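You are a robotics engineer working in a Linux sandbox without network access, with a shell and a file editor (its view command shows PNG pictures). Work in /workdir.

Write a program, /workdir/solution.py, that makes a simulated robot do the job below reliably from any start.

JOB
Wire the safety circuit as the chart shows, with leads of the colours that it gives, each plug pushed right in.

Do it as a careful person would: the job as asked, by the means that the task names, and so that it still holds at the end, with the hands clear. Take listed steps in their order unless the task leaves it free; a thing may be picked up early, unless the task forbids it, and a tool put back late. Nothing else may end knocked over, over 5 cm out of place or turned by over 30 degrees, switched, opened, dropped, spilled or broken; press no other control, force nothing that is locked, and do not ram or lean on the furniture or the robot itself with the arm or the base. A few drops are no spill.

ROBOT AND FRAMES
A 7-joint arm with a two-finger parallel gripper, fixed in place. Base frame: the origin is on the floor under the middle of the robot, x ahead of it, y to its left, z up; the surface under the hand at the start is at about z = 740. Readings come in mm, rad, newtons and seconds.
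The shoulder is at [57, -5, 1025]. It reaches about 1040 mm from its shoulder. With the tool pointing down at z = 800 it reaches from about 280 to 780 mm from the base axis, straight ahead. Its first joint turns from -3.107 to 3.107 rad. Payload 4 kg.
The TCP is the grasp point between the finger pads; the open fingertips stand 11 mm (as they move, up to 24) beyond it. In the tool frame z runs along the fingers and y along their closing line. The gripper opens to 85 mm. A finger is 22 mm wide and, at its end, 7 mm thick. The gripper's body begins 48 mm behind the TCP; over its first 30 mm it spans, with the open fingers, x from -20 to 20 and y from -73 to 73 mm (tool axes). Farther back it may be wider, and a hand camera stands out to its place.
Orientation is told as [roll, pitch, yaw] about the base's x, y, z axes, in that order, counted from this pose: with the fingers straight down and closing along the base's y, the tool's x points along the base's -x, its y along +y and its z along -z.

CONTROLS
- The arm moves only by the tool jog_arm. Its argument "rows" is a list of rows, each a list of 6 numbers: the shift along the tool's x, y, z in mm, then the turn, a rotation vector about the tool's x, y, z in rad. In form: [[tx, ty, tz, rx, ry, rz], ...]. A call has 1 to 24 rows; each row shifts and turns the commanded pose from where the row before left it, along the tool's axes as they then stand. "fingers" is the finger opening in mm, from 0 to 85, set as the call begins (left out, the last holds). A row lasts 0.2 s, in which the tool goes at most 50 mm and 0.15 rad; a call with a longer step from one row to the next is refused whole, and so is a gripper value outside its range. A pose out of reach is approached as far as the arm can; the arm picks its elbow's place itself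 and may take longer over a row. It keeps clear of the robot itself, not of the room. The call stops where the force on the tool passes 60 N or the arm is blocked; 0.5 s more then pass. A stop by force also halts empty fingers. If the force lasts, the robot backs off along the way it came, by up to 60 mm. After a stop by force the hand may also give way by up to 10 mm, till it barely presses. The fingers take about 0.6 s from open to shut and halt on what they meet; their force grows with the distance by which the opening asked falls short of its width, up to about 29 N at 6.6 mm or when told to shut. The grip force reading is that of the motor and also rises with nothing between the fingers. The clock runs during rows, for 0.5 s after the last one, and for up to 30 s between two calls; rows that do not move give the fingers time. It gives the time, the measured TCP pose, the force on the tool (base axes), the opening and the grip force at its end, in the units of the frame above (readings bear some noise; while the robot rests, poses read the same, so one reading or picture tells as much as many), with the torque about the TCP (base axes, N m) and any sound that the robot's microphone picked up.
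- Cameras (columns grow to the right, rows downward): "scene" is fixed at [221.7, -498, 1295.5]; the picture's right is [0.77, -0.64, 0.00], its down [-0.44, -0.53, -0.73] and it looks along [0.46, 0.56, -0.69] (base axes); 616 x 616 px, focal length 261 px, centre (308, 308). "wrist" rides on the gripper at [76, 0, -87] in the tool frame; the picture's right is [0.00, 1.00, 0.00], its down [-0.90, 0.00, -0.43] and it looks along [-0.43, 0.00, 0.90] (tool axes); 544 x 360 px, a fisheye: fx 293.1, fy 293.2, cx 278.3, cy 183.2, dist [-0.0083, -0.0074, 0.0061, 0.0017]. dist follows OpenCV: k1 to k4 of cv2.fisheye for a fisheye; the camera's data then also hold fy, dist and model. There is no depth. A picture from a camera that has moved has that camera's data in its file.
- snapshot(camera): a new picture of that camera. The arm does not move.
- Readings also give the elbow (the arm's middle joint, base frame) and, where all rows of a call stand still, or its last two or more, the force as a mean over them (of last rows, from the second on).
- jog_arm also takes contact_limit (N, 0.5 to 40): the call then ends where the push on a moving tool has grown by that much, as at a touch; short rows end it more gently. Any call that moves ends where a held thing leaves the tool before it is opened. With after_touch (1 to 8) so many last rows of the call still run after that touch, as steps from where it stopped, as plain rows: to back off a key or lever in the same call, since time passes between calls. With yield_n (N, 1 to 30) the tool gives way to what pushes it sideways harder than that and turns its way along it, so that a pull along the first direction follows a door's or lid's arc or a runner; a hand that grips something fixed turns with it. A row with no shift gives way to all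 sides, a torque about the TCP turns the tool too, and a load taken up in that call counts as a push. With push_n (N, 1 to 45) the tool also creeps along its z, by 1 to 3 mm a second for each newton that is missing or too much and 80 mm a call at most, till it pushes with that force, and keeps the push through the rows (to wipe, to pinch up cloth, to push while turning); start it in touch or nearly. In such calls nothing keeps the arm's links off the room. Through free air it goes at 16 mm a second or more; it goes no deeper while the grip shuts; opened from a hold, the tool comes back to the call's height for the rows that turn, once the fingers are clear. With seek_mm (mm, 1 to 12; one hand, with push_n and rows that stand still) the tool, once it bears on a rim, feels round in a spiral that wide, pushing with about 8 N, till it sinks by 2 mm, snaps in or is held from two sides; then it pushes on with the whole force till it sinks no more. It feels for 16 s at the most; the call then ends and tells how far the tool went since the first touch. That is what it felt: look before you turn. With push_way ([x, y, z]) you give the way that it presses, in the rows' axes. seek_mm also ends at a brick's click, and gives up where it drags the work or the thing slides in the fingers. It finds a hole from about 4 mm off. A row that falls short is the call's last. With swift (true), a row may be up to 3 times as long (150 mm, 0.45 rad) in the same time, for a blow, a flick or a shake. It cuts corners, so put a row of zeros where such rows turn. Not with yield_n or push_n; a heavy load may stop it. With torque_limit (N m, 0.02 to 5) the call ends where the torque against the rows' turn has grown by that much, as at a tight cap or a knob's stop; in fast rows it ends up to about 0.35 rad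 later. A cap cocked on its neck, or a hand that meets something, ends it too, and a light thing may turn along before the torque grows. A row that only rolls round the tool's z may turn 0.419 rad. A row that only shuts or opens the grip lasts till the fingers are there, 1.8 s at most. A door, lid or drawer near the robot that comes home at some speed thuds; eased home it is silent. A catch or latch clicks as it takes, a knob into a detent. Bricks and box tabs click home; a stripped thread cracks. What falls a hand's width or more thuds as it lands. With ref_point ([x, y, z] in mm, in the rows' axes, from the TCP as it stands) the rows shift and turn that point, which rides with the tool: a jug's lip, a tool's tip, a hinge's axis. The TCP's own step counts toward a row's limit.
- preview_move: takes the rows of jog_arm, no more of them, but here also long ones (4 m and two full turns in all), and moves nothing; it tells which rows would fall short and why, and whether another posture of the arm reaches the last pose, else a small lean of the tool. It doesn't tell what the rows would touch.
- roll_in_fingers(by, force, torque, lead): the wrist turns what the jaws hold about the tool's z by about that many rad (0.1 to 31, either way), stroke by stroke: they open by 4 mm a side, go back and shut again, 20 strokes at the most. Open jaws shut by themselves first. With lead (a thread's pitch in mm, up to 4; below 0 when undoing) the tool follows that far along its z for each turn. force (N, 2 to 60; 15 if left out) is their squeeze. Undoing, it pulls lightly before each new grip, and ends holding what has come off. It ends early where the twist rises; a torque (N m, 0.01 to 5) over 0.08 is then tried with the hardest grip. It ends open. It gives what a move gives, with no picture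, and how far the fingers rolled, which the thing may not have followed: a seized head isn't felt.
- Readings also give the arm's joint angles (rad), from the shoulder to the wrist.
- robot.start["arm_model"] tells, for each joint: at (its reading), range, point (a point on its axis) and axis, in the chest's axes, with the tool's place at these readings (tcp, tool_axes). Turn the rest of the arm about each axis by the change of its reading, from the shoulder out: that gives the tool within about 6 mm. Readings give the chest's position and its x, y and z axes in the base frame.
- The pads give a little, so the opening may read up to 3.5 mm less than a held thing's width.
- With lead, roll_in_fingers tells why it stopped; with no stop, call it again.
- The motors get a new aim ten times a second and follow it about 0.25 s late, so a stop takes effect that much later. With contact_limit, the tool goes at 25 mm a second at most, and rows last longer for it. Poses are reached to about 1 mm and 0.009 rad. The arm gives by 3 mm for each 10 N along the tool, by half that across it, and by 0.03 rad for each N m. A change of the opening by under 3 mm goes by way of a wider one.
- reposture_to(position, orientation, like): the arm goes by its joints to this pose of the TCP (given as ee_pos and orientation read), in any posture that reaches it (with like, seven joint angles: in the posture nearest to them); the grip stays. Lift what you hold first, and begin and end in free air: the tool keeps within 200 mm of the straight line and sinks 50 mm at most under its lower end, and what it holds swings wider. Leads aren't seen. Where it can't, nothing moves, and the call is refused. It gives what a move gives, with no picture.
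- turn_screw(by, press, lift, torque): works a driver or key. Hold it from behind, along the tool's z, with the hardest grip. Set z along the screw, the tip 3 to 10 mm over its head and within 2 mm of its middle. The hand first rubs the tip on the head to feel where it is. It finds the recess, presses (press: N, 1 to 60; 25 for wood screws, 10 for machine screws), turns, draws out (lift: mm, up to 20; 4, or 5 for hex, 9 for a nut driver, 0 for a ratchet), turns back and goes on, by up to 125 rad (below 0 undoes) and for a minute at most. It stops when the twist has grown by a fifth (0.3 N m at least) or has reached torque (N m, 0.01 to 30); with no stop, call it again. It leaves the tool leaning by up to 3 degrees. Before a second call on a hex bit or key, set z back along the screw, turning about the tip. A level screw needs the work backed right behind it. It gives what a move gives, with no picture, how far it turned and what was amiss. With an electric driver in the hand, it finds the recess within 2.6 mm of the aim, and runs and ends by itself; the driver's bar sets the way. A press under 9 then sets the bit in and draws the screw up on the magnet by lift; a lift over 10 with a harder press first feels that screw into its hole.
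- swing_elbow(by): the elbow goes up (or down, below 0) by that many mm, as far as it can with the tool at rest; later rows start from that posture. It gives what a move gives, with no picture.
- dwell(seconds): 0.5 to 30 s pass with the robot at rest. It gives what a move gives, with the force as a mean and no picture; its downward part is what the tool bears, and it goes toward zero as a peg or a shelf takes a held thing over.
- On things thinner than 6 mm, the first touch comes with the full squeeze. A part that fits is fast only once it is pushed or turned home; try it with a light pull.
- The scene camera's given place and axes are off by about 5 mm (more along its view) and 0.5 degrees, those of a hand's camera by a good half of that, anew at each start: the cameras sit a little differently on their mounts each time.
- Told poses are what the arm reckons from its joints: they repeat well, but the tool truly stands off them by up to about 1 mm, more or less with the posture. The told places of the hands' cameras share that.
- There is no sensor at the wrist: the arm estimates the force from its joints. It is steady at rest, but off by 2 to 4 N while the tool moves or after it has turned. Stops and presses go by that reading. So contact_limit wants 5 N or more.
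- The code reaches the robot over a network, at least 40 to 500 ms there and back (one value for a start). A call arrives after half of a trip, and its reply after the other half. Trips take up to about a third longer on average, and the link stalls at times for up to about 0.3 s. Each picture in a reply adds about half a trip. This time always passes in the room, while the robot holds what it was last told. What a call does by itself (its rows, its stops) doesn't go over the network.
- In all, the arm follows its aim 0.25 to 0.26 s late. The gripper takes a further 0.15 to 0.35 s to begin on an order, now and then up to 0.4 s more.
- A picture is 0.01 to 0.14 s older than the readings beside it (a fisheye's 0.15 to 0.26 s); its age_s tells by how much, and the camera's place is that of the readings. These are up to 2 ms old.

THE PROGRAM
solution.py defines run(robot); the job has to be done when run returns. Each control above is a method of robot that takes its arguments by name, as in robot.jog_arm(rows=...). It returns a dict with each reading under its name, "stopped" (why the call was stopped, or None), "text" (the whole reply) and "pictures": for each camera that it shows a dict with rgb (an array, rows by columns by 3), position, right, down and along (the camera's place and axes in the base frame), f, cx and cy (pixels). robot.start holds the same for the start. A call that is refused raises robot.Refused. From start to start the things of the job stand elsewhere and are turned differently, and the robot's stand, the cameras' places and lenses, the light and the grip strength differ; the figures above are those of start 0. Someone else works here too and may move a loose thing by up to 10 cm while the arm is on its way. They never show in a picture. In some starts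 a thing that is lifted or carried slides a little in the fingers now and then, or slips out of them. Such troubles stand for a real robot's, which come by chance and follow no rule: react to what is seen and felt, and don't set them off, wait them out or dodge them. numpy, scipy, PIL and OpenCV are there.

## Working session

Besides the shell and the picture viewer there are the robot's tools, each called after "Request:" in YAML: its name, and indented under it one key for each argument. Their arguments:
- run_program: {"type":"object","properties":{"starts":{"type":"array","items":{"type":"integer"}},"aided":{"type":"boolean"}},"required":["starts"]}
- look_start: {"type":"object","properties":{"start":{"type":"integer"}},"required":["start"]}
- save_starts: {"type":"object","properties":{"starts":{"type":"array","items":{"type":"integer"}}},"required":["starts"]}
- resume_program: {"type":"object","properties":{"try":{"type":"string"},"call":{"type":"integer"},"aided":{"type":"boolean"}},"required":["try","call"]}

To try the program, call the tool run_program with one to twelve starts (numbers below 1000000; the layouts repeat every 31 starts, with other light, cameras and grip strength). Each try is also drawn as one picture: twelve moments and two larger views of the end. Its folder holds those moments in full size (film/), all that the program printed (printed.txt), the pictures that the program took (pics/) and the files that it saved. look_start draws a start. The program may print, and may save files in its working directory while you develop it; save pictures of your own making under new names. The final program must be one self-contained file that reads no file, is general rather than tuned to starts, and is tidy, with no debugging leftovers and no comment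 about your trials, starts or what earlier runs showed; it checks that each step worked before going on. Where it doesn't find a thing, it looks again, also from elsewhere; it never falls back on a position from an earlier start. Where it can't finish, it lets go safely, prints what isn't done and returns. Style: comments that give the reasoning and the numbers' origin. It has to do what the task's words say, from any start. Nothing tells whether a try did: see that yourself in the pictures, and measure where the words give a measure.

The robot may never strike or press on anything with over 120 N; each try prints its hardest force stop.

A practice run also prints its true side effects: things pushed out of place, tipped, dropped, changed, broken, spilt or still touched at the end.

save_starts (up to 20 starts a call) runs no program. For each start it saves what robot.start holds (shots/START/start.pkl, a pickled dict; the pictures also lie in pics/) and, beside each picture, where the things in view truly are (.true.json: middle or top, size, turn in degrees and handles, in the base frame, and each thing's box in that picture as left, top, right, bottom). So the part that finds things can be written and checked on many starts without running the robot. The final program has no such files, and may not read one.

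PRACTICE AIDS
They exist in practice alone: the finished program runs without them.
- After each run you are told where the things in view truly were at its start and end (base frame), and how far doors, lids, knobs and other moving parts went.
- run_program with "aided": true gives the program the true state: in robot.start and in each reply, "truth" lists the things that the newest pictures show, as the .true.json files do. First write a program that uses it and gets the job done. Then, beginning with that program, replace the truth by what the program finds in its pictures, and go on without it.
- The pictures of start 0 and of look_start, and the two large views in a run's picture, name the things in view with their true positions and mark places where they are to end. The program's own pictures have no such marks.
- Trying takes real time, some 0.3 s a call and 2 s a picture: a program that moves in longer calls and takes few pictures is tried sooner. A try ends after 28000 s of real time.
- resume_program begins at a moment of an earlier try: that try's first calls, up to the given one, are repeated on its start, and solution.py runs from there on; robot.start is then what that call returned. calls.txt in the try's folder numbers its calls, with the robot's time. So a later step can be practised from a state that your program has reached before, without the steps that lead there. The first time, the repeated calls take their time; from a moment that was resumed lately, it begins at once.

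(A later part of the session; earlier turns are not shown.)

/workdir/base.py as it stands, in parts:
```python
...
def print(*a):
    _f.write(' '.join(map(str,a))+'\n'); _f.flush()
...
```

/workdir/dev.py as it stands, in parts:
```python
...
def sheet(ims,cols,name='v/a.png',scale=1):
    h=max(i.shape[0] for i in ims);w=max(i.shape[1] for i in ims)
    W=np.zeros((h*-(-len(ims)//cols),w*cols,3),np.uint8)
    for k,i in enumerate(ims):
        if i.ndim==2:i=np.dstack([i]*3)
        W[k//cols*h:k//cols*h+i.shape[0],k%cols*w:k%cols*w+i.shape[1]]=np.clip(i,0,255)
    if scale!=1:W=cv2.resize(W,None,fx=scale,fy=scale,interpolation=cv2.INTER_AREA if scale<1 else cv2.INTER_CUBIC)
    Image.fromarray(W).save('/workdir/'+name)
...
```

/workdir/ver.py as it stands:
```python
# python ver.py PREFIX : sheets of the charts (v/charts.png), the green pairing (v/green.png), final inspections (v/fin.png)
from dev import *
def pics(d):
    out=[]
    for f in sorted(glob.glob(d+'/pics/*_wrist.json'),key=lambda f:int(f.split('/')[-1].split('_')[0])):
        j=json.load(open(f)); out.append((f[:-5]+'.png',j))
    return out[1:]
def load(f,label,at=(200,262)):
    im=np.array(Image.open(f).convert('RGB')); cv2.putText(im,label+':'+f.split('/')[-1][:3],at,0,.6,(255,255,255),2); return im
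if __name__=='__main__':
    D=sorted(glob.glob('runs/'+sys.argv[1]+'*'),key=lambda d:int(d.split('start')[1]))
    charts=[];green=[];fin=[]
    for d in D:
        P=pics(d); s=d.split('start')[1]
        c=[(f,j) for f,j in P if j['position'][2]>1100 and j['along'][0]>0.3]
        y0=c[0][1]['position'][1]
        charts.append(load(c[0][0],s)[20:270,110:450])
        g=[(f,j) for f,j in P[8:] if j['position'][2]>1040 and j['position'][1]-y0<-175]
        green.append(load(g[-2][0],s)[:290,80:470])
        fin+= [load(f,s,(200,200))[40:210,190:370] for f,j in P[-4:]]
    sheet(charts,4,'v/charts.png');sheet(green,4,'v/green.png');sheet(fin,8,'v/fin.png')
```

View /workdir/v/charts.png

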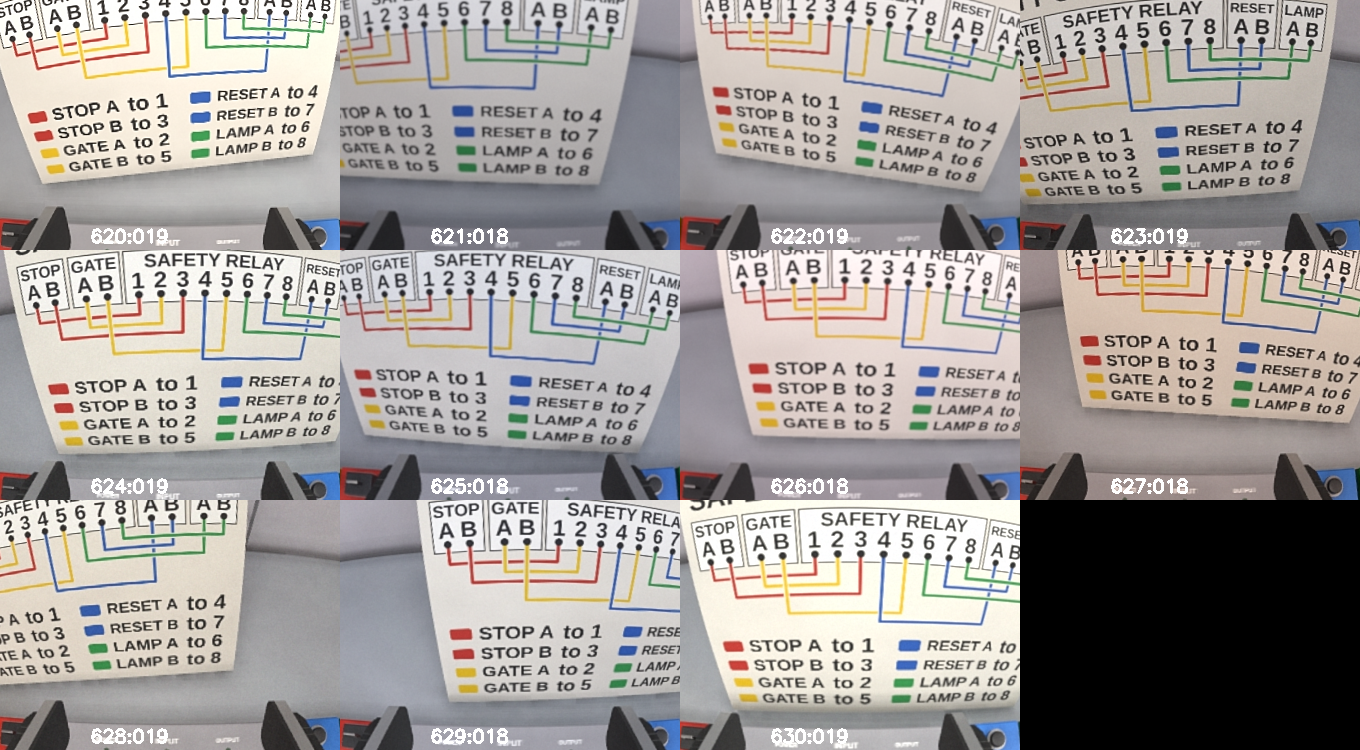

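View /workdir/v/green.png

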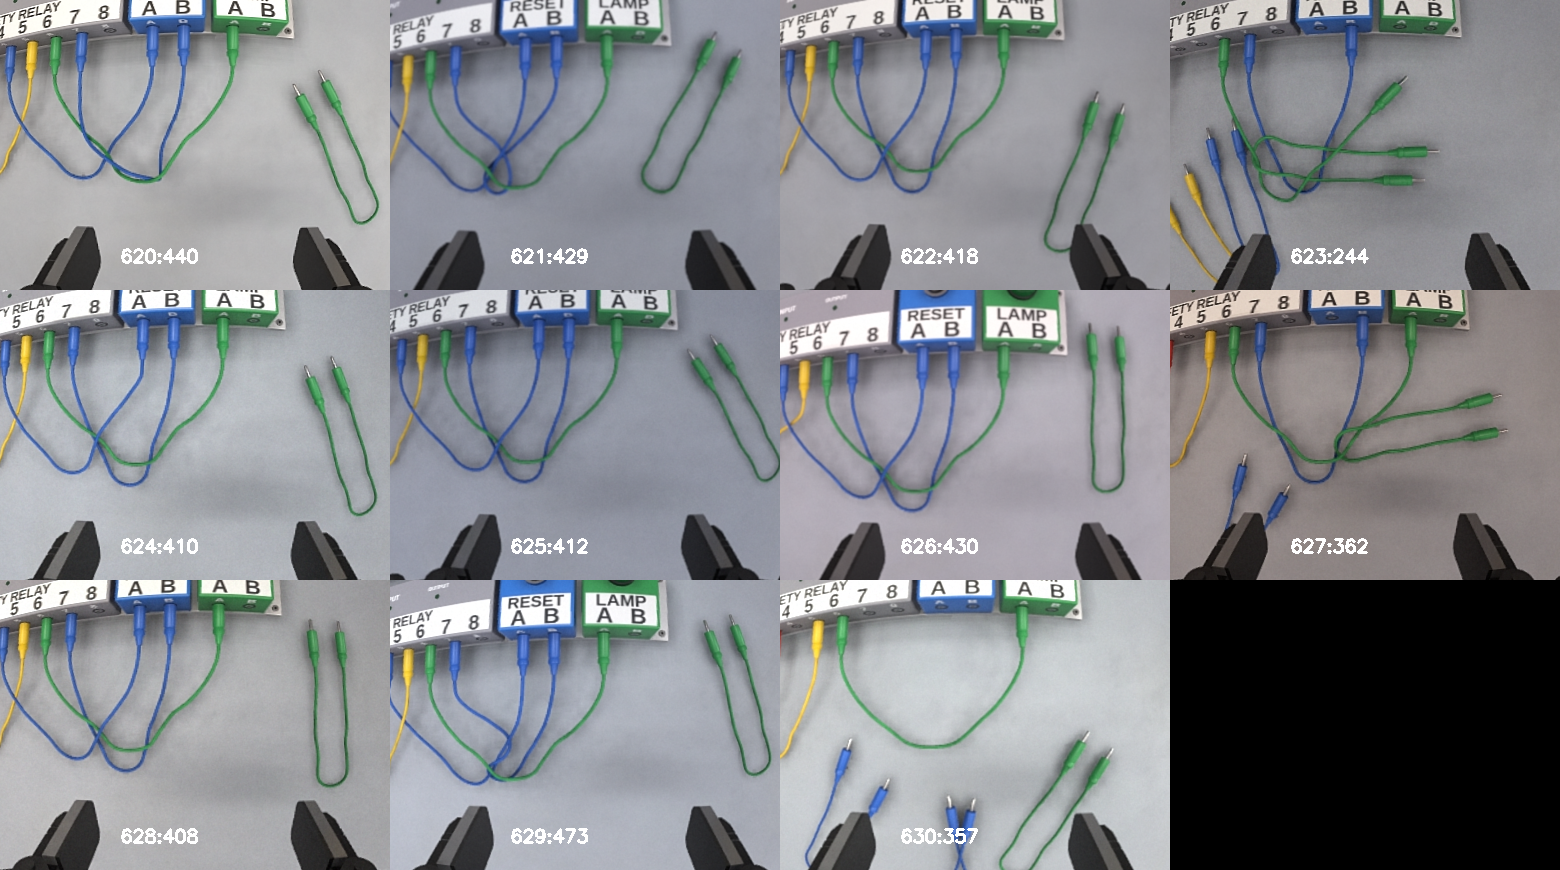

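View /workdir/v/fin.png

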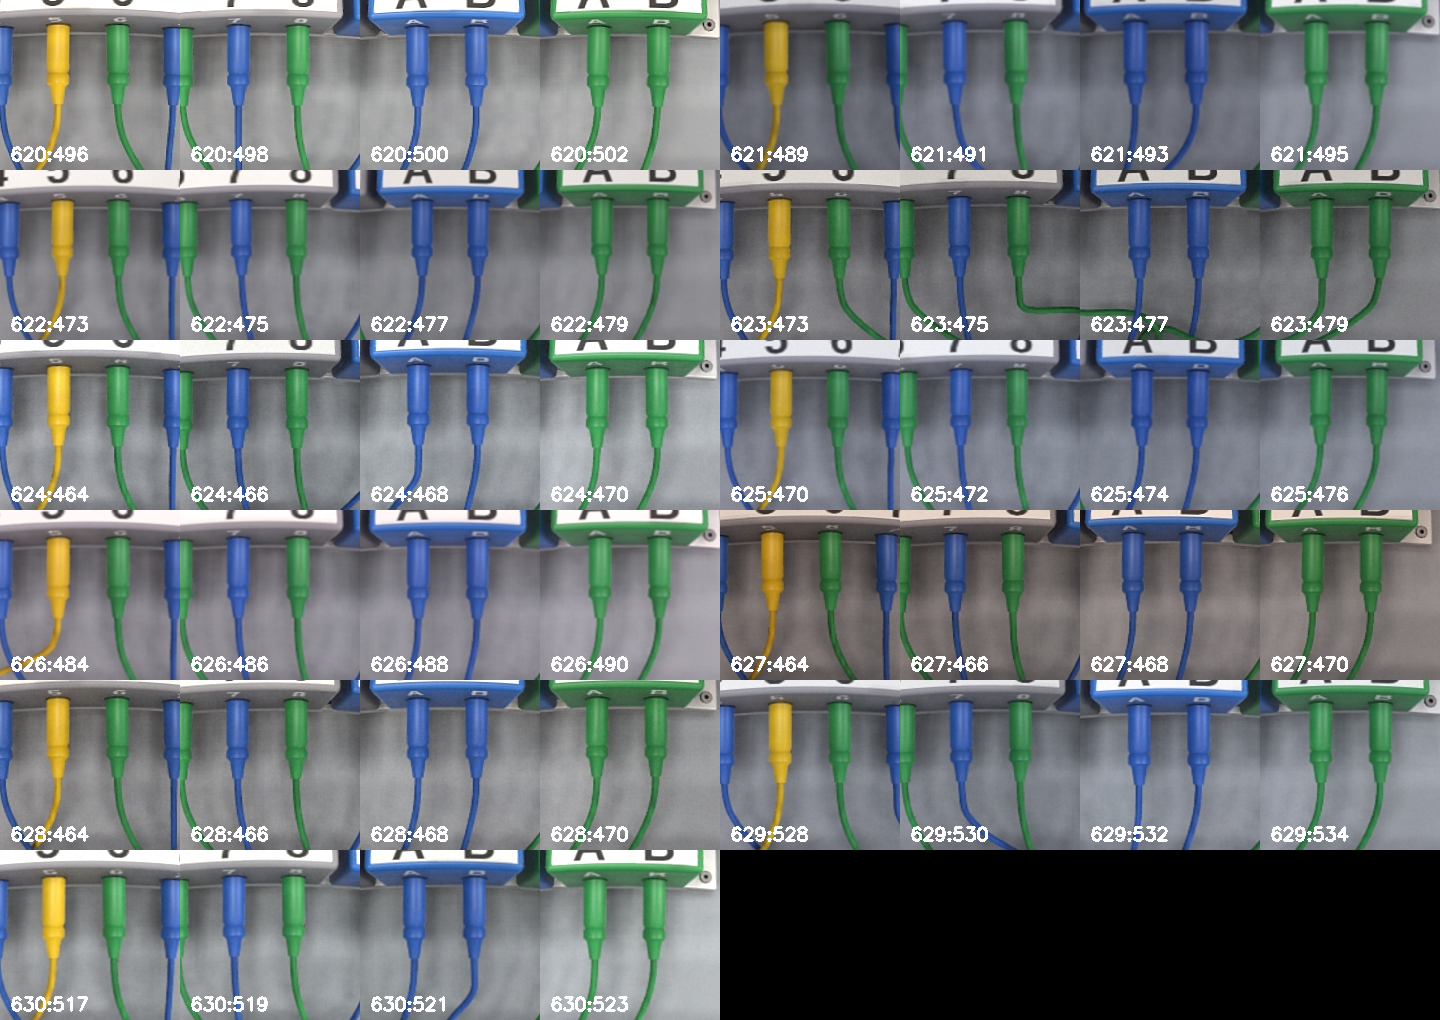

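View /workdir/runs/025_start626/film.png

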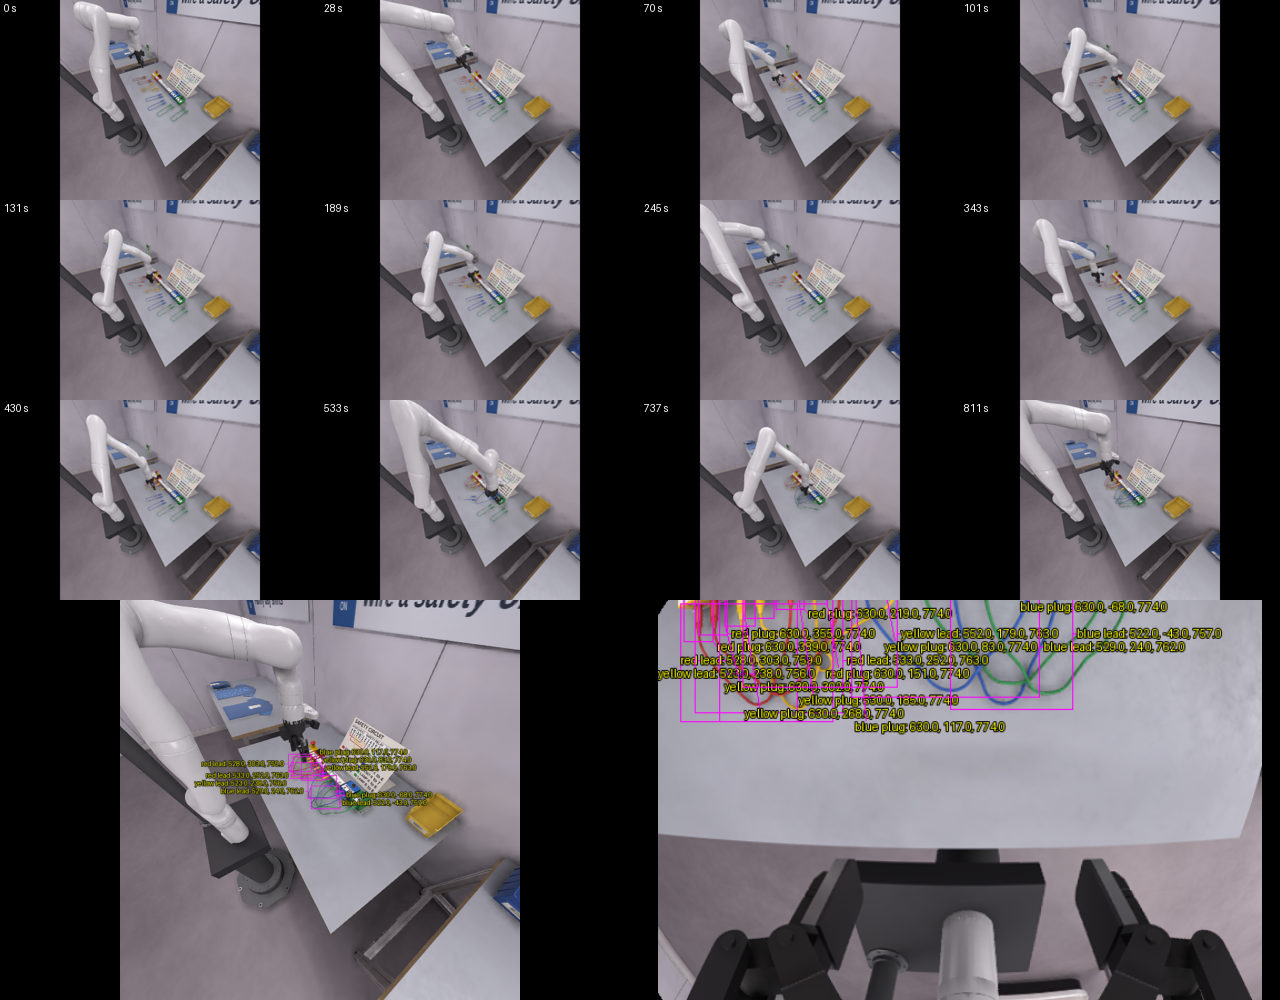

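```bash
cd /workdir && python - <<'E'
from ver import *
P=pics('runs/025_start623')
c=[(f,j) for f,j in P if j['position'][2]>1100 and j['along'][0]>0.3]; y0=c[0][1]['position'][1]
g=[(f,j) for f,j in P[8:] if j['position'][2]>1040 and 230<int(f.split('/')[-1][:3])<360]
ims=[load(f,'623') for f,j in g]
P=pics('runs/025_start626')
ims+=[load(f,'626') for f,j in P[-8:-6]]
sheet(ims,3,'v/a.png')
E
```

```text
(no output)
```

View /workdir/v/a.png

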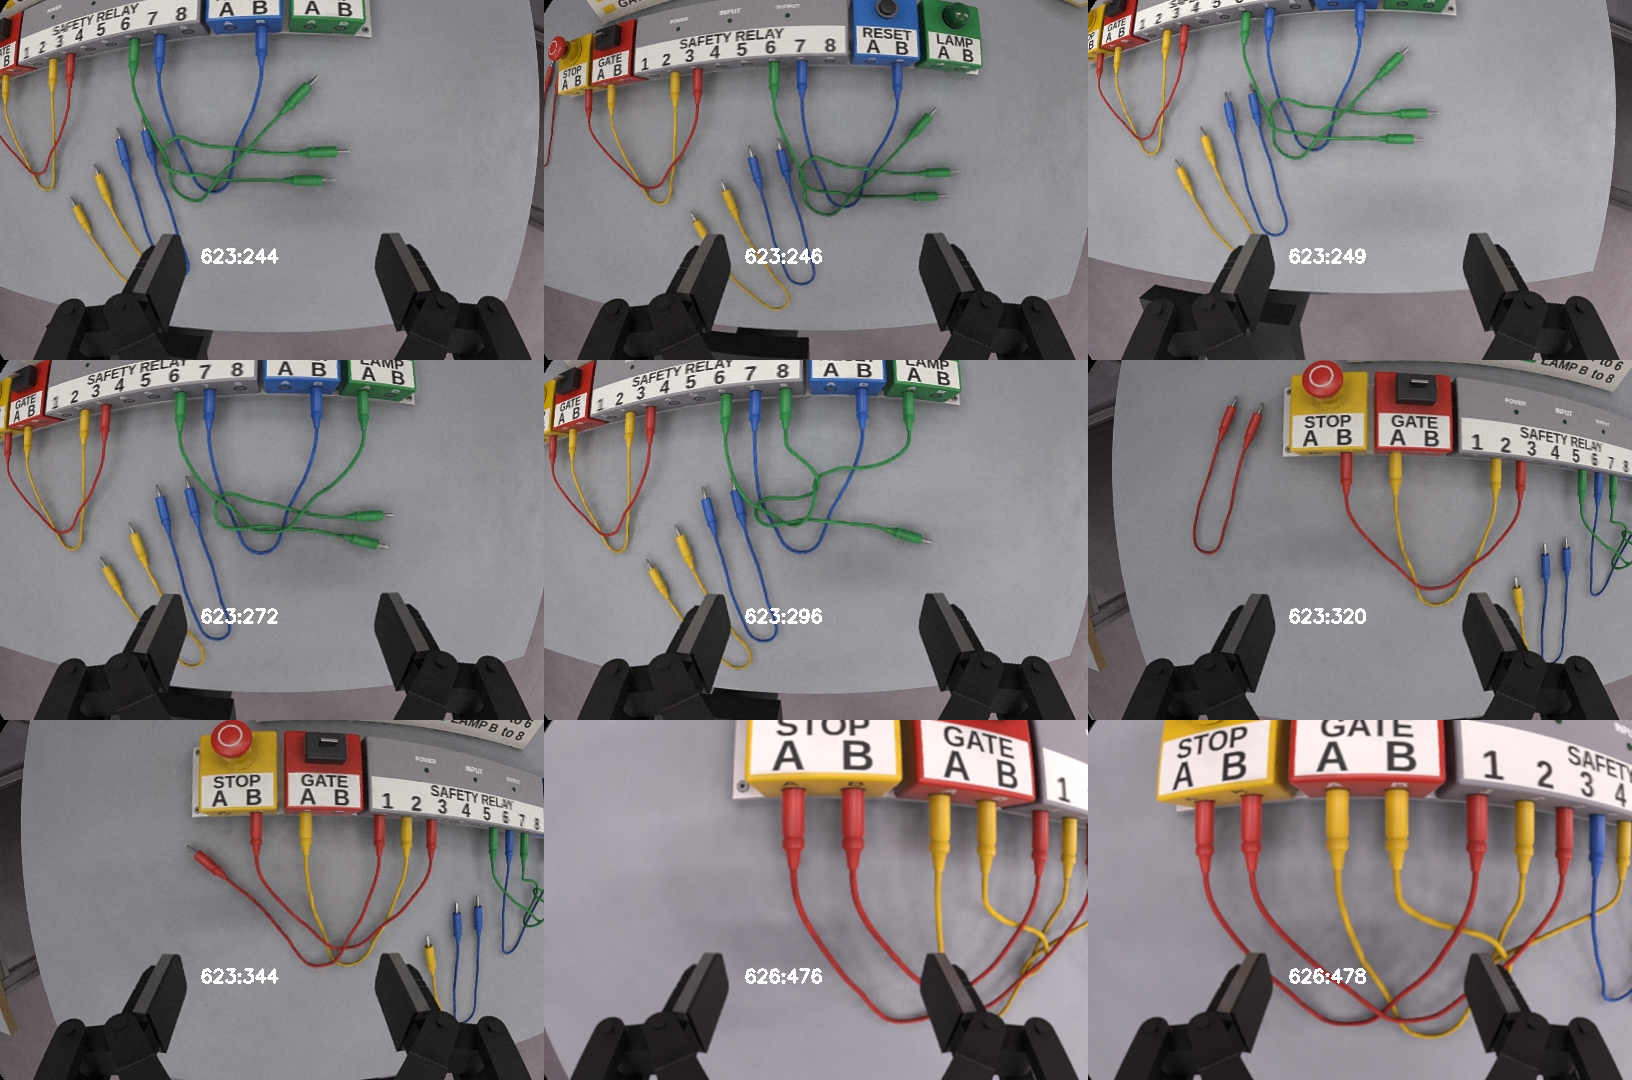

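Request:
run_program:
  starts: [631,632,633,634,635,636,637,638,639,640]

```text
start 631: the program ran to its end; ended at 1079 s after 499 calls; force stops 0; side effects: none; picture: runs/026_start631/film.png
truly, at the start (base frame, mm): red lead middle [554.0, 370.0, 743.0]; red plug middle [656.0, 317.0, 746.0], turned -128.0 degrees; red plug middle [631.0, 286.0, 746.0], turned -128.0 degrees; red lead middle [523.0, 212.0, 743.0]; red plug middle [637.0, 218.0, 746.0], turned -97.0 degrees; red plug middle [632.0, 179.0, 746.0], turned -97.0 degrees; yellow lead middle [477.0, 119.0, 743.0]; yellow plug middle [589.0, 139.0, 746.0], turned -90.0 degrees; yellow plug middle [589.0, 99.0, 746.0], turned -90.0 degrees; yellow lead middle [474.0, -74.0, 743.0]; yellow plug middle [575.0, -20.0, 746.0], turned -73.0 degrees; yellow plug middle [588.0, -58.0, 747.0], turned -74.0 degrees; blue lead middle [519.0, -96.0, 744.0]; blue plug middle [637.0, -113.0, 746.0], turned -108.0 degrees; blue plug middle [615.0, -151.0, 746.0], turned -104.0 degrees; blue lead middle [509.0, -215.0, 743.0]
truly, at the end (base frame, mm): red lead middle [577.0, 154.0, 781.0]; red plug middle [680.0, 239.0, 774.0], turned -90.0 degrees; red plug middle [680.0, 69.0, 774.0], turned -90.0 degrees; red lead middle [582.0, 105.0, 778.0]; red plug middle [680.0, 205.0, 774.0], turned -90.0 degrees; red plug middle [680.0, 1.0, 774.0], turned -91.0 degrees; yellow lead middle [579.0, 99.0, 772.0]; yellow plug middle [680.0, 152.0, 774.0], turned -90.0 degrees; yellow plug middle [680.0, 35.0, 774.0], turned -90.0 degrees; yellow lead middle [580.0, 26.0, 758.0]; yellow plug middle [680.0, 118.0, 774.0], turned -90.0 degrees; yellow plug middle [680.0, -67.0, 774.0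], turned -90.0 degrees; blue lead middle [581.0, -121.0, 760.0]; blue plug middle [680.0, -33.0, 774.0], turned -90.0 degrees; blue plug middle [680.0, -218.0, 774.0], turned -90.0 degrees; blue lead middle [572.0, -193.0, 759.0]
With a blue lead, not all blue plugs were found.
All wires are made, and each plug was seen to be right in.

start 632: the program ran to its end; ended at 1091 s after 649 calls; force stops 1, the hardest at 71 N; side effects: none; picture: runs/026_start632/film.png
truly, at the start (base frame, mm): red lead middle [422.0, 550.0, 743.0]; red plug middle [536.0, 549.0, 746.0], turned -101.0 degrees; red plug middle [529.0, 509.0, 746.0], turned -101.0 degrees; red lead middle [459.0, 383.0, 743.0]; red plug middle [572.0, 404.0, 746.0], turned -89.0 degrees; red plug middle [572.0, 364.0, 746.0], turned -89.0 degrees; yellow lead middle [430.0, 296.0, 743.0]; yellow plug middle [540.0, 326.0, 746.0], turned -85.0 degrees; yellow plug middle [544.0, 286.0, 746.0], turned -85.0 degrees; yellow lead middle [431.0, 183.0, 743.0]; yellow plug middle [542.0, 213.0, 746.0], turned -86.0 degrees; yellow plug middle [545.0, 173.0, 746.0], turned -86.0 degrees; blue lead middle [428.0, 97.0, 743.0]; blue plug middle [540.0, 125.0, 746.0], turned -86.0 degrees; blue plug middle [543.0, 85.0, 746.0], turned -86.0 degrees; blue lead middle [402.0, -9.0, 743.0]
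truly, at the end (base frame, mm): red lead middle [532.0, 352.0, 767.0]; red plug middle [630.0, 439.0, 774.0], turned -90.0 degrees; red plug middle [630.0, 269.0, 774.0], turned -90.0 degrees; red lead middle [533.0, 300.0, 765.0]; red plug middle [630.0, 405.0, 774.0], turned -89.0 degrees; red plug middle [630.0, 201.0, 774.0], turned -90.0 degrees; yellow lead middle [522.0, 293.0, 757.0]; yellow plug middle [630.0, 352.0, 774.0], turned -90.0 degrees; yellow plug middle [630.0, 235.0, 774.0], turned -90.0 degrees; yellow lead middle [529.0, 226.0, 761.0]; yellow plug middle [630.0, 318.0, 774.0], turned -90.0 degrees; yellow plug middle [630.0, 133.0, 774.0], turned -90.0 degrees; blue lead middle [529.0, 74.0, 759.0]; blue plug middle [630.0, 167.0, 774.0], turned -90.0 degrees; blue plug middle [630.0, -18.0, 774.0], turned -90.0 degrees; blue lead middle [522.0, 10.0, 758.0]
With a red lead, the pin did not go in far enough to let go.
With a red lead, the hand was stopped on its way.
All wires are made, and each plug was seen to be right in.

start 633: the program ran to its end; ended at 962 s after 430 calls; force stops 0; side effects: none; picture: runs/026_start633/film.png
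truly, at the start (base frame, mm): red lead middle [558.0, 398.0, 743.0]; red plug middle [668.0, 367.0, 746.0], turned -116.0 degrees; red plug middle [651.0, 331.0, 746.0], turned -116.0 degrees; red lead middle [483.0, 213.0, 743.0]; red plug middle [580.0, 273.0, 746.0], turned -69.0 degrees; red plug middle [594.0, 236.0, 746.0], turned -68.0 degrees; yellow lead middle [545.0, 116.0, 743.0]; yellow plug middle [644.0, 173.0, 746.0], turned -70.0 degrees; yellow plug middle [657.0, 136.0, 746.0], turned -70.0 degrees; yellow lead middle [514.0, 25.0, 743.0]; yellow plug middle [626.0, 51.0, 746.0], turned -87.0 degrees; yellow plug middle [628.0, 11.0, 746.0], turned -87.0 degrees; blue lead middle [581.0, -56.0, 743.0]; blue plug middle [695.0, -41.0, 746.0], turned -92.0 degrees; blue plug middle [693.0, -81.0, 746.0], turned -92.0 degrees; blue lead middle [539.0, -183.0, 743.0]
truly, at the end (base frame, mm): red lead middle [627.0, 202.0, 762.0]; red plug middle [730.0, 289.0, 774.0], turned -90.0 degrees; red plug middle [730.0, 119.0, 774.0], turned -90.0 degrees; red lead middle [633.0, 152.0, 763.0]; red plug middle [730.0, 255.0, 774.0], turned -90.0 degrees; red plug middle [730.0, 51.0, 774.0], turned -90.0 degrees; yellow lead middle [622.0, 143.0, 758.0]; yellow plug middle [730.0, 202.0, 774.0], turned -90.0 degrees; yellow plug middle [730.0, 85.0, 774.0], turned -90.0 degrees; yellow lead middle [629.0, 78.0, 762.0]; yellow plug middle [730.0, 168.0, 774.0], turned -90.0 degrees; yellow plug middle [731.0, -17.0, 774.0], turned -90.0 degrees; blue lead middle [628.0, -76.0, 762.0]; blue plug middle [730.0, 17.0, 774.0], turned -90.0 degrees; blue plug middle [731.0, -168.0, 774.0], turned -90.0 degrees; blue lead middle [622.0, -142.0, 757.0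]
All wires are made, and each plug was seen to be right in.

start 634: the program ran to its end; ended at 874 s after 463 calls; force stops 0; side effects: none; picture: runs/026_start634/film.png
truly, at the start (base frame, mm): red lead middle [440.0, 411.0, 743.0]; red plug middle [553.0, 428.0, 746.0], turned -92.0 degrees; red plug middle [552.0, 388.0, 746.0], turned -92.0 degrees; red lead middle [401.0, 349.0, 743.0]; red plug middle [514.0, 330.0, 746.0], turned -110.0 degrees; red plug middle [500.0, 292.0, 746.0], turned -110.0 degrees; yellow lead middle [430.0, 241.0, 743.0]; yellow plug middle [544.0, 242.0, 746.0], turned -100.0 degrees; yellow plug middle [537.0, 203.0, 746.0], turned -100.0 degrees; yellow lead middle [420.0, 38.0, 744.0]; yellow plug middle [532.0, 72.0, 746.0], turned -82.0 degrees; yellow plug middle [531.0, 39.0, 746.0], turned -81.0 degrees; blue lead middle [428.0, -14.0, 744.0]; blue plug middle [541.0, -8.0, 746.0], turned -97.0 degrees; blue plug middle [539.0, -48.0, 746.0], turned -96.0 degrees; blue lead middle [441.0, -120.0, 743.0]
truly, at the end (base frame, mm): red lead middle [527.0, 253.0, 761.0]; red plug middle [630.0, 339.0, 774.0], turned -90.0 degrees; red plug middle [630.0, 169.0, 774.0], turned -90.0 degrees; red lead middle [532.0, 203.0, 763.0]; red plug middle [630.0, 305.0, 774.0], turned -90.0 degrees; red plug middle [630.0, 101.0, 774.0], turned -90.0 degrees; yellow lead middle [522.0, 193.0, 758.0]; yellow plug middle [630.0, 252.0, 774.0], turned -90.0 degrees; yellow plug middle [630.0, 135.0, 774.0], turned -90.0 degrees; yellow lead middle [530.0, 125.0, 759.0]; yellow plug middle [630.0, 218.0, 774.0], turned -90.0 degrees; yellow plug middle [630.0, 33.0, 774.0], turned -90.0 degrees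; blue lead middle [530.0, -23.0, 758.0]; blue plug middle [630.0, 67.0, 774.0], turned -90.0 degrees; blue plug middle [631.0, -118.0, 774.0], turned -90.0 degrees; blue lead middle [522.0, -96.0, 759.0]
All wires are made, and each plug was seen to be right in.

start 635: the program ran to its end; ended at 974 s after 453 calls; force stops 0; side effects: none; picture: runs/026_start635/film.png
truly, at the start (base frame, mm): red lead middle [352.0, 401.0, 743.0]; red plug middle [459.0, 359.0, 746.0], turned -121.0 degrees; red plug middle [438.0, 325.0, 746.0], turned -121.0 degrees; red lead middle [405.0, 282.0, 743.0]; red plug middle [517.0, 305.0, 746.0], turned -89.0 degrees; red plug middle [518.0, 265.0, 746.0], turned -89.0 degrees; yellow lead middle [373.0, 131.0, 743.0]; yellow plug middle [474.0, 184.0, 746.0], turned -73.0 degrees; yellow plug middle [486.0, 146.0, 746.0], turned -73.0 degrees; yellow lead middle [435.0, -6.0, 743.0]; yellow plug middle [548.0, 25.0, 746.0], turned -84.0 degrees; yellow plug middle [546.0, -15.0, 746.0], turned -85.0 degrees; blue lead middle [369.0, -64.0, 743.0]; blue plug middle [479.0, -80.0, 746.0], turned -107.0 degrees; blue plug middle [478.0, -103.0, 746.0], turned -104.0 degrees; blue lead middle [384.0, -148.0, 743.0]
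truly, at the end (base frame, mm): red lead middle [477.0, 202.0, 761.0]; red plug middle [580.0, 289.0, 774.0], turned -90.0 degrees; red plug middle [580.0, 119.0, 774.0], turned -90.0 degrees; red lead middle [483.0, 152.0, 761.0]; red plug middle [580.0, 255.0, 774.0], turned -90.0 degrees; red plug middle [580.0, 51.0, 774.0], turned -90.0 degrees; yellow lead middle [472.0, 143.0, 757.0]; yellow plug middle [580.0, 202.0, 774.0], turned -90.0 degrees; yellow plug middle [580.0, 85.0, 774.0], turned -90.0 degrees; yellow lead middle [479.0, 76.0, 760.0]; yellow plug middle [579.0, 168.0, 774.0], turned -90.0 degrees; yellow plug middle [580.0, -17.0, 774.0], turned -90.0 degrees; blue lead middle [479.0, -73.0, 763.0]; blue plug middle [580.0, 17.0, 774.0], turned -90.0 degrees; blue plug middle [581.0, -168.0, 774.0], turned -90.0 degrees; blue lead middle [472.0, -144.0, 757.0]
With a blue lead, a finger came down on something.
All wires are made, and each plug was seen to be right in.

start 636: the program ran to its end; ended at 923 s after 537 calls; force stops 0; side effects: none; picture: runs/026_start636/film.png
truly, at the start (base frame, mm): red lead middle [503.0, 417.0, 743.0]; red plug middle [617.0, 409.0, 746.0], turned -104.0 degrees; red plug middle [607.0, 371.0, 746.0], turned -104.0 degrees; red lead middle [453.0, 300.0, 743.0]; red plug middle [563.0, 328.0, 746.0], turned -86.0 degrees; red plug middle [566.0, 288.0, 746.0], turned -86.0 degrees; yellow lead middle [469.0, 199.0, 743.0]; yellow plug middle [580.0, 230.0, 746.0], turned -85.0 degrees; yellow plug middle [583.0, 190.0, 746.0], turned -85.0 degrees; yellow lead middle [477.0, 57.0, 744.0]; yellow plug middle [572.0, 118.0, 746.0], turned -64.0 degrees; yellow plug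 middle [577.0, 105.0, 746.0], turned -59.0 degrees; blue lead middle [506.0, 11.0, 744.0]; blue plug middle [624.0, 0.0, 746.0], turned -101.0 degrees; blue plug middle [606.0, -38.0, 746.0], turned -104.0 degrees; blue lead middle [447.0, -138.0, 743.0]
truly, at the end (base frame, mm): red lead middle [577.0, 253.0, 762.0]; red plug middle [680.0, 339.0, 774.0], turned -90.0 degrees; red plug middle [680.0, 169.0, 774.0], turned -90.0 degrees; red lead middle [583.0, 203.0, 763.0]; red plug middle [680.0, 305.0, 774.0], turned -90.0 degrees; red plug middle [680.0, 101.0, 774.0], turned -90.0 degrees; yellow lead middle [572.0, 193.0, 758.0]; yellow plug middle [680.0, 252.0, 774.0], turned -90.0 degrees; yellow plug middle [680.0, 135.0, 774.0], turned -90.0 degrees; yellow lead middle [581.0, 123.0, 757.0]; yellow plug middle [680.0, 218.0, 774.0], turned -90.0 degrees; yellow plug middle [680.0, 33.0, 774.0], turned -90.0 degrees; blue lead middle [580.0, -26.0, 756.0]; blue plug middle [680.0, 67.0, 774.0], turned -90.0 degrees; blue plug middle [681.0, -118.0, 774.0], turned -90.0 degrees; blue lead middle [571.0, -95.0, 763.0]
With a yellow lead, a finger came down on something.
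With a blue lead, a finger came down on something.
All wires are made, and each plug was seen to be right in.

start 637: the program ran to its end; ended at 775 s after 456 calls; force stops 0; side effects: none; picture: runs/026_start637/film.png
truly, at the start (base frame, mm): red lead middle [449.0, 490.0, 743.0]; red plug middle [561.0, 466.0, 746.0], turned -112.0 degrees; red plug middle [545.0, 429.0, 746.0], turned -112.0 degrees; red lead middle [406.0, 294.0, 743.0]; red plug middle [512.0, 335.0, 746.0], turned -76.0 degrees; red plug middle [519.0, 299.0, 746.0], turned -82.0 degrees; yellow lead middle [381.0, 233.0, 744.0]; yellow plug middle [492.0, 228.0, 746.0], turned -102.0 degrees; yellow plug middle [490.0, 195.0, 746.0], turned -103.0 degrees; yellow lead middle [389.0, 126.0, 743.0]; yellow plug middle [502.0, 149.0, 746.0], turned -89.0 degrees; yellow plug middle [502.0, 109.0, 746.0], turned -89.0 degrees; blue lead middle [428.0, 26.0, 743.0]; blue plug middle [540.0, -1.0, 746.0], turned -114.0 degrees; blue plug middle [524.0, -38.0, 746.0], turned -114.0 degrees; blue lead middle [361.0, -128.0, 743.0]
truly, at the end (base frame, mm): red lead middle [477.0, 253.0, 761.0]; red plug middle [580.0, 339.0, 774.0], turned -90.0 degrees; red plug middle [580.0, 169.0, 774.0], turned -90.0 degrees; red lead middle [483.0, 203.0, 763.0]; red plug middle [580.0, 305.0, 774.0], turned -90.0 degrees; red plug middle [580.0, 101.0, 774.0], turned -90.0 degrees; yellow lead middle [472.0, 193.0, 758.0]; yellow plug middle [580.0, 252.0, 774.0], turned -90.0 degrees; yellow plug middle [580.0, 135.0, 774.0], turned -90.0 degrees; yellow lead middle [479.0, 126.0, 763.0]; yellow plug middle [580.0, 218.0, 774.0], turned -90.0 degrees; yellow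 plug middle [580.0, 33.0, 774.0], turned -90.0 degrees; blue lead middle [478.0, -25.0, 765.0]; blue plug middle [580.0, 67.0, 774.0], turned -90.0 degrees; blue plug middle [580.0, -118.0, 774.0], turned -90.0 degrees; blue lead middle [473.0, -91.0, 756.0]
All wires are made, and each plug was seen to be right in.

start 638: the program ran to its end; ended at 831 s after 425 calls; force stops 0; side effects: none; picture: runs/026_start638/film.png
truly, at the start (base frame, mm): red lead middle [536.0, 488.0, 743.0]; red plug middle [648.0, 466.0, 746.0], turned -111.0 degrees; red plug middle [634.0, 429.0, 746.0], turned -111.0 degrees; red lead middle [433.0, 346.0, 743.0]; red plug middle [547.0, 352.0, 746.0], turned -97.0 degrees; red plug middle [542.0, 313.0, 746.0], turned -97.0 degrees; yellow lead middle [477.0, 199.0, 743.0]; yellow plug middle [588.0, 226.0, 746.0], turned -87.0 degrees; yellow plug middle [591.0, 186.0, 746.0], turned -87.0 degrees; yellow lead middle [481.0, 117.0, 743.0]; yellow plug middle [594.0, 100.0, 746.0], turned -109.0 degrees; yellow plug middle [581.0, 62.0, 746.0], turned -109.0 degrees; blue lead middle [457.0, -39.0, 743.0]; blue plug middle [565.0, 1.0, 746.0], turned -80.0 degrees; blue plug middle [572.0, -38.0, 746.0], turned -80.0 degrees; blue lead middle [443.0, -131.0, 743.0]
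truly, at the end (base frame, mm): red lead middle [527.0, 252.0, 761.0]; red plug middle [630.0, 339.0, 774.0], turned -90.0 degrees; red plug middle [630.0, 169.0, 774.0], turned -90.0 degrees; red lead middle [532.0, 203.0, 763.0]; red plug middle [630.0, 305.0, 774.0], turned -90.0 degrees; red plug middle [630.0, 101.0, 774.0], turned -90.0 degrees; yellow lead middle [522.0, 191.0, 757.0]; yellow plug middle [630.0, 252.0, 774.0], turned -90.0 degrees; yellow plug middle [630.0, 135.0, 774.0], turned -90.0 degrees; yellow lead middle [530.0, 126.0, 760.0]; yellow plug middle [630.0, 218.0, 774.0], turned -90.0 degrees; yellow plug middle [630.0, 33.0, 774.0], turned -90.0 degrees; blue lead middle [528.0, -25.0, 763.0]; blue plug middle [630.0, 67.0, 774.0], turned -90.0 degrees; blue plug middle [631.0, -118.0, 774.0], turned -90.0 degrees; blue lead middle [522.0, -93.0, 757.0]
All wires are made, and each plug was seen to be right in.

start 639: the program ran to its end; ended at 730 s after 422 calls; force stops 0; side effects: none; picture: runs/026_start639/film.png
truly, at the start (base frame, mm): red lead middle [481.0, 497.0, 743.0]; red plug middle [594.0, 517.0, 746.0], turned -90.0 degrees; red plug middle [594.0, 477.0, 746.0], turned -90.0 degrees; red lead middle [340.0, 416.0, 743.0]; red plug middle [440.0, 361.0, 746.0], turned -129.0 degrees; red plug middle [415.0, 330.0, 746.0], turned -129.0 degrees; yellow lead middle [413.0, 234.0, 743.0]; yellow plug middle [522.0, 267.0, 746.0], turned -83.0 degrees; yellow plug middle [527.0, 227.0, 746.0], turned -83.0 degrees; yellow lead middle [345.0, 140.0, 743.0]; yellow plug middle [459.0, 155.0, 746.0], turned -93.0 degrees; yellow plug middle [457.0, 115.0, 746.0], turned -93.0 degrees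; blue lead middle [430.0, 30.0, 743.0]; blue plug middle [536.0, 74.0, 746.0], turned -78.0 degrees; blue plug middle [545.0, 35.0, 746.0], turned -78.0 degrees; blue lead middle [390.0, -58.0, 743.0]
truly, at the end (base frame, mm): red lead middle [477.0, 303.0, 761.0]; red plug middle [580.0, 389.0, 774.0], turned -90.0 degrees; red plug middle [580.0, 219.0, 774.0], turned -90.0 degrees; red lead middle [483.0, 252.0, 763.0]; red plug middle [580.0, 355.0, 774.0], turned -90.0 degrees; red plug middle [580.0, 151.0, 774.0], turned -90.0 degrees; yellow lead middle [472.0, 243.0, 758.0]; yellow plug middle [580.0, 302.0, 774.0], turned -90.0 degrees; yellow plug middle [580.0, 185.0, 774.0], turned -90.0 degrees; yellow lead middle [479.0, 178.0, 762.0]; yellow plug middle [580.0, 268.0, 774.0], turned -90.0 degrees; yellow plug middle [580.0, 83.0, 774.0], turned -90.0 degrees; blue lead middle [478.0, 23.0, 762.0]; blue plug middle [580.0, 117.0, 774.0], turned -89.0 degrees; blue plug middle [580.0, -68.0, 774.0], turned -90.0 degrees; blue lead middle [472.0, -42.0, 757.0]
All wires are made, and each plug was seen to be right in.

start 640: the program ran to its end; ended at 747 s after 423 calls; force stops 0; side effects: none; picture: runs/026_start640/film.png
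truly, at the start (base frame, mm): red lead middle [382.0, 453.0, 743.0]; red plug middle [496.0, 467.0, 746.0], turned -93.0 degrees; red plug middle [493.0, 427.0, 746.0], turned -93.0 degrees; red lead middle [384.0, 292.0, 743.0]; red plug middle [479.0, 355.0, 746.0], turned -67.0 degrees; red plug middle [495.0, 319.0, 746.0], turned -67.0 degrees; yellow lead middle [482.0, 254.0, 743.0]; yellow plug middle [581.0, 313.0, 746.0], turned -70.0 degrees; yellow plug middle [595.0, 275.0, 746.0], turned -70.0 degrees; yellow lead middle [448.0, 127.0, 743.0]; yellow plug middle [531.0, 205.0, 746.0], turned -60.0 degrees; yellow plug middle [554.0, 171.0, 746.0], turned -58.0 degrees; blue lead middle [439.0, 123.0, 746.0]; blue plug middle [549.0, 96.0, 747.0], turned -113.0 degrees; blue plug middle [537.0, 60.0, 747.0], turned -116.0 degrees; blue lead middle [477.0, 2.0, 743.0]
truly, at the end (base frame, mm): red lead middle [528.0, 303.0, 759.0]; red plug middle [630.0, 389.0, 774.0], turned -90.0 degrees; red plug middle [630.0, 219.0, 774.0], turned -90.0 degrees; red lead middle [534.0, 253.0, 759.0]; red plug middle [630.0, 355.0, 774.0], turned -90.0 degrees; red plug middle [630.0, 151.0, 774.0], turned -90.0 degrees; yellow lead middle [522.0, 245.0, 760.0]; yellow plug middle [630.0, 302.0, 774.0], turned -90.0 degrees; yellow plug middle [630.0, 185.0, 774.0], turned -90.0 degrees; yellow lead middle [530.0, 177.0, 759.0]; yellow plug middle [630.0, 268.0, 774.0], turned -89.0 degrees; yellow plug middle [630.0, 83.0, 774.0], turned -91.0 degrees; blue lead middle [529.0, 23.0, 759.0]; blue plug middle [630.0, 117.0, 774.0], turned -90.0 degrees; blue plug middle [630.0, -68.0, 774.0], turned -90.0 degrees; blue lead middle [522.0, -49.0, 759.0]
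All wires are made, and each plug was seen to be right in.
```

```bash
cd /workdir && ls runs/026_start632 && head -5 runs/026_start632/calls.txt && grep -n -i "stop\|force" runs/026_start632/calls.txt | cut -c1-260 | head -20; cat callno.py; cat show.py
```

```text
calls.txt
film
film.png
pics
printed.txt
solution.py
1 3.0 s jog_arm
2 6.5 s jog_arm
3 6.6 s snapshot
4 10.9 s jog_arm
5 10.9 s snapshot
# python callno.py RUN:PIC ... : call number (calls.txt) of a picture
import sys,glob
for a in sys.argv[1:]:
    run,p=a.split(':');d='runs/'+run
    I=sorted(int(f.split('/')[-1].split('_')[0]) for f in glob.glob(d+'/pics/*_wrist.json'))[1:]
    C=[int(l.split()[0]) for l in open(d+'/calls.txt') if 'snapshot' in l]
    print(a,len(I),len(C),C[I.index(int(p))])
# python show.py RUN idx,idx,a-b [cols] [scale]
from dev import *
run=sys.argv[1];want=[]
for t in sys.argv[2].split(','):
    a=t.split('-');want+=range(int(a[0]),int(a[-1])+1)
L=[]
for i,(n,k,r) in enumerate(rec(run)):
    if i in want and n=='snapshot':
        im=np.array(r['pictures'][k['camera']]['rgb']).copy();cv2.putText(im,str(i),(240,345),0,.8,(255,255,255),2);L.append(im)
sheet(L,int(sys.argv[3]) if len(sys.argv)>3 else 3,scale=float(sys.argv[4]) if len(sys.argv)>4 else 1)
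```

```bash
cd /workdir && cat runs/026_start632/printed.txt; ls runs/026_start632/film; python - <<'E'
from ver import *
d='runs/026_start632'
P=pics(d)
C=[(int(l.split()[0]),l.split()[1]) for l in open(d+'/calls.txt') if 'snapshot' in l]
print(len(P),len(C))
for (f,j),c in zip(P,C):
    if j['position'][1]>170: print(f.split('/')[-1][:3],c[0],c[1],np.round(j['position']).astype(int).tolist(),end=' | ')
E
grep -v "jog_arm\|snapshot" runs/026_start632/calls.txt
```

```text
With a red lead, the pin did not go in far enough to let go.
With a red lead, the hand was stopped on its way.
All wires are made, and each plug was seen to be right in.
00_0s.png
01_41s.png
02_83s.png
03_124s.png
04_177s.png
05_256s.png
06_358s.png
07_495s.png
08_690s.png
09_807s.png
10_944s.png
11_1091s.png
158 158
006 5 10.9 [556, 351, 920] | 009 7 13.5 [536, 210, 921] | 023 19 29.5 [473, 362, 1090] | 026 21 33.0 [447, 250, 1090] | 094 76 129.8 [530, 201, 932] | 121 98 168.2 [459, 204, 932] | 194 163 281.1 [476, 362, 1091] | 197 165 284.7 [569, 250, 933] | 199 167 287.2 [569, 481, 932] | 201 169 289.1 [569, 366, 934] | 212 179 310.9 [445, 250, 1090] | 214 181 314.6 [549, 173, 932] | 216 183 317.1 [532, 402, 933] | 218 185 319.0 [540, 286, 932] | 225 191 334.8 [662, 235, 887] | 236 201 347.3 [610, 235, 945] | 238 203 349.6 [532, 250, 1091] | 240 205 353.5 [625, 251, 931] | 242 207 356.0 [472, 423, 933] | 245 209 357.9 [548, 336, 932] | 252 216 373.4 [664, 351, 886] | 263 226 385.9 [609, 353, 946] | 265 228 388.4 [533, 263, 1090] | 267 230 391.7 [530, 329, 932] | 271 234 396.1 [539, 214, 932] | 278 240 413.3 [663, 318, 886] | 287 248 423.9 [610, 318, 945] | 289 250 426.2 [533, 262, 1091] | 291 252 429.9 [634, 257, 931] | 295 256 434.3 [551, 178, 932] | 314 273 465.3 [474, 361, 1090] | 316 275 468.6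 [504, 399, 932] | 318 277 470.8 [522, 577, 933] | 320 279 472.6 [526, 512, 932] | 327 285 495.5 [660, 268, 887] | 336 294 507.4 [610, 270, 945] | 338 296 510.0 [533, 361, 1090] | 340 298 514.2 [629, 462, 942] | 342 300 516.7 [431, 578, 932] | 344 302 518.6 [530, 520, 932] | 352 309 536.7 [654, 438, 891] | 360 317 547.1 [610, 439, 945] | 362 319 549.6 [534, 354, 1090] | 365 321 553.3 [505, 432, 932] | 367 323 555.8 [350, 263, 933] | 369 325 557.7 [428, 347, 931] | 375 331 579.5 [662, 199, 886] | 384 339 590.1 [610, 201, 946] | 386 341 592.6 [533, 320, 1091] | 388 343 596.7 [587, 331, 932] | 390 345 599.2 [385, 443, 932] | 392 347 601.1 [486, 387, 931] | 402 356 622.2 [656, 404, 887] | 412 366 635.9 [610, 406, 945] | 414 368 638.6 [534, 320, 1089] | 424 377 655.8 [661, 405, 884] | 435 388 670.7 [610, 404, 945] | 437 390 673.3 [533, 320, 1090] | 444 397 688.1 [662, 404, 885] | 456 408 702.9 [611, 405, 946] | 458 410 705.4 [533, 321, 1091] | 466 418 721.0 [662, 404, 885] | 477 428 735.3 [610, 405, 945] | 479 430 737.7 [534, 321, 1090] | 486 437 752.5 [661, 405, 885] | 496 447 766.0 [610, 405, 945] | 499 449 768.5 [533, 320, 1090] | 506 456 783.2 [662, 404, 885] | 516 466 796.7 [610, 406, 945] | 518 468 799.2 [533, 320, 1090] | 527 476 814.5 [661, 404, 884] | 539 488 830.2 [610, 405, 945] | 541 490 832.6 [534, 321, 1090] | 550 499 849.3 [662, 404, 885] | 556 504 855.4 [636, 405, 896] | 562 510 862.3 [636, 404, 899] | 582 529 896.1 [534, 319, 1091] | 584 531 900.0 [582, 331, 931] | 586 533 902.5 [396, 466, 932] | 588 535 904.4 [489, 399, 931] | 594 541 921.7 [668, 405, 887] | 604 551 934.4 [609, 405, 946] | 654 599 1025.8 [612, 422, 944] | 656 601 1027.8 [610, 335, 946] | 658 603 1029.9 [610, 252, 946] | 660 605 1032.1 [610, 184, 945] | 670 615 1044.4 [533, 322, 1088] | 678 622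 1059.4 [653, 438, 890] | 687 631 1071.1 [611, 440, 945] | 689 633 1072.8 [610, 421, 946] | 691 635 1074.8 [610, 336, 945] | 693 637 1076.9 [610, 252, 946] | 695 639 1079.0 [609, 184, 945] | 27 48.4 s reposture_to
```

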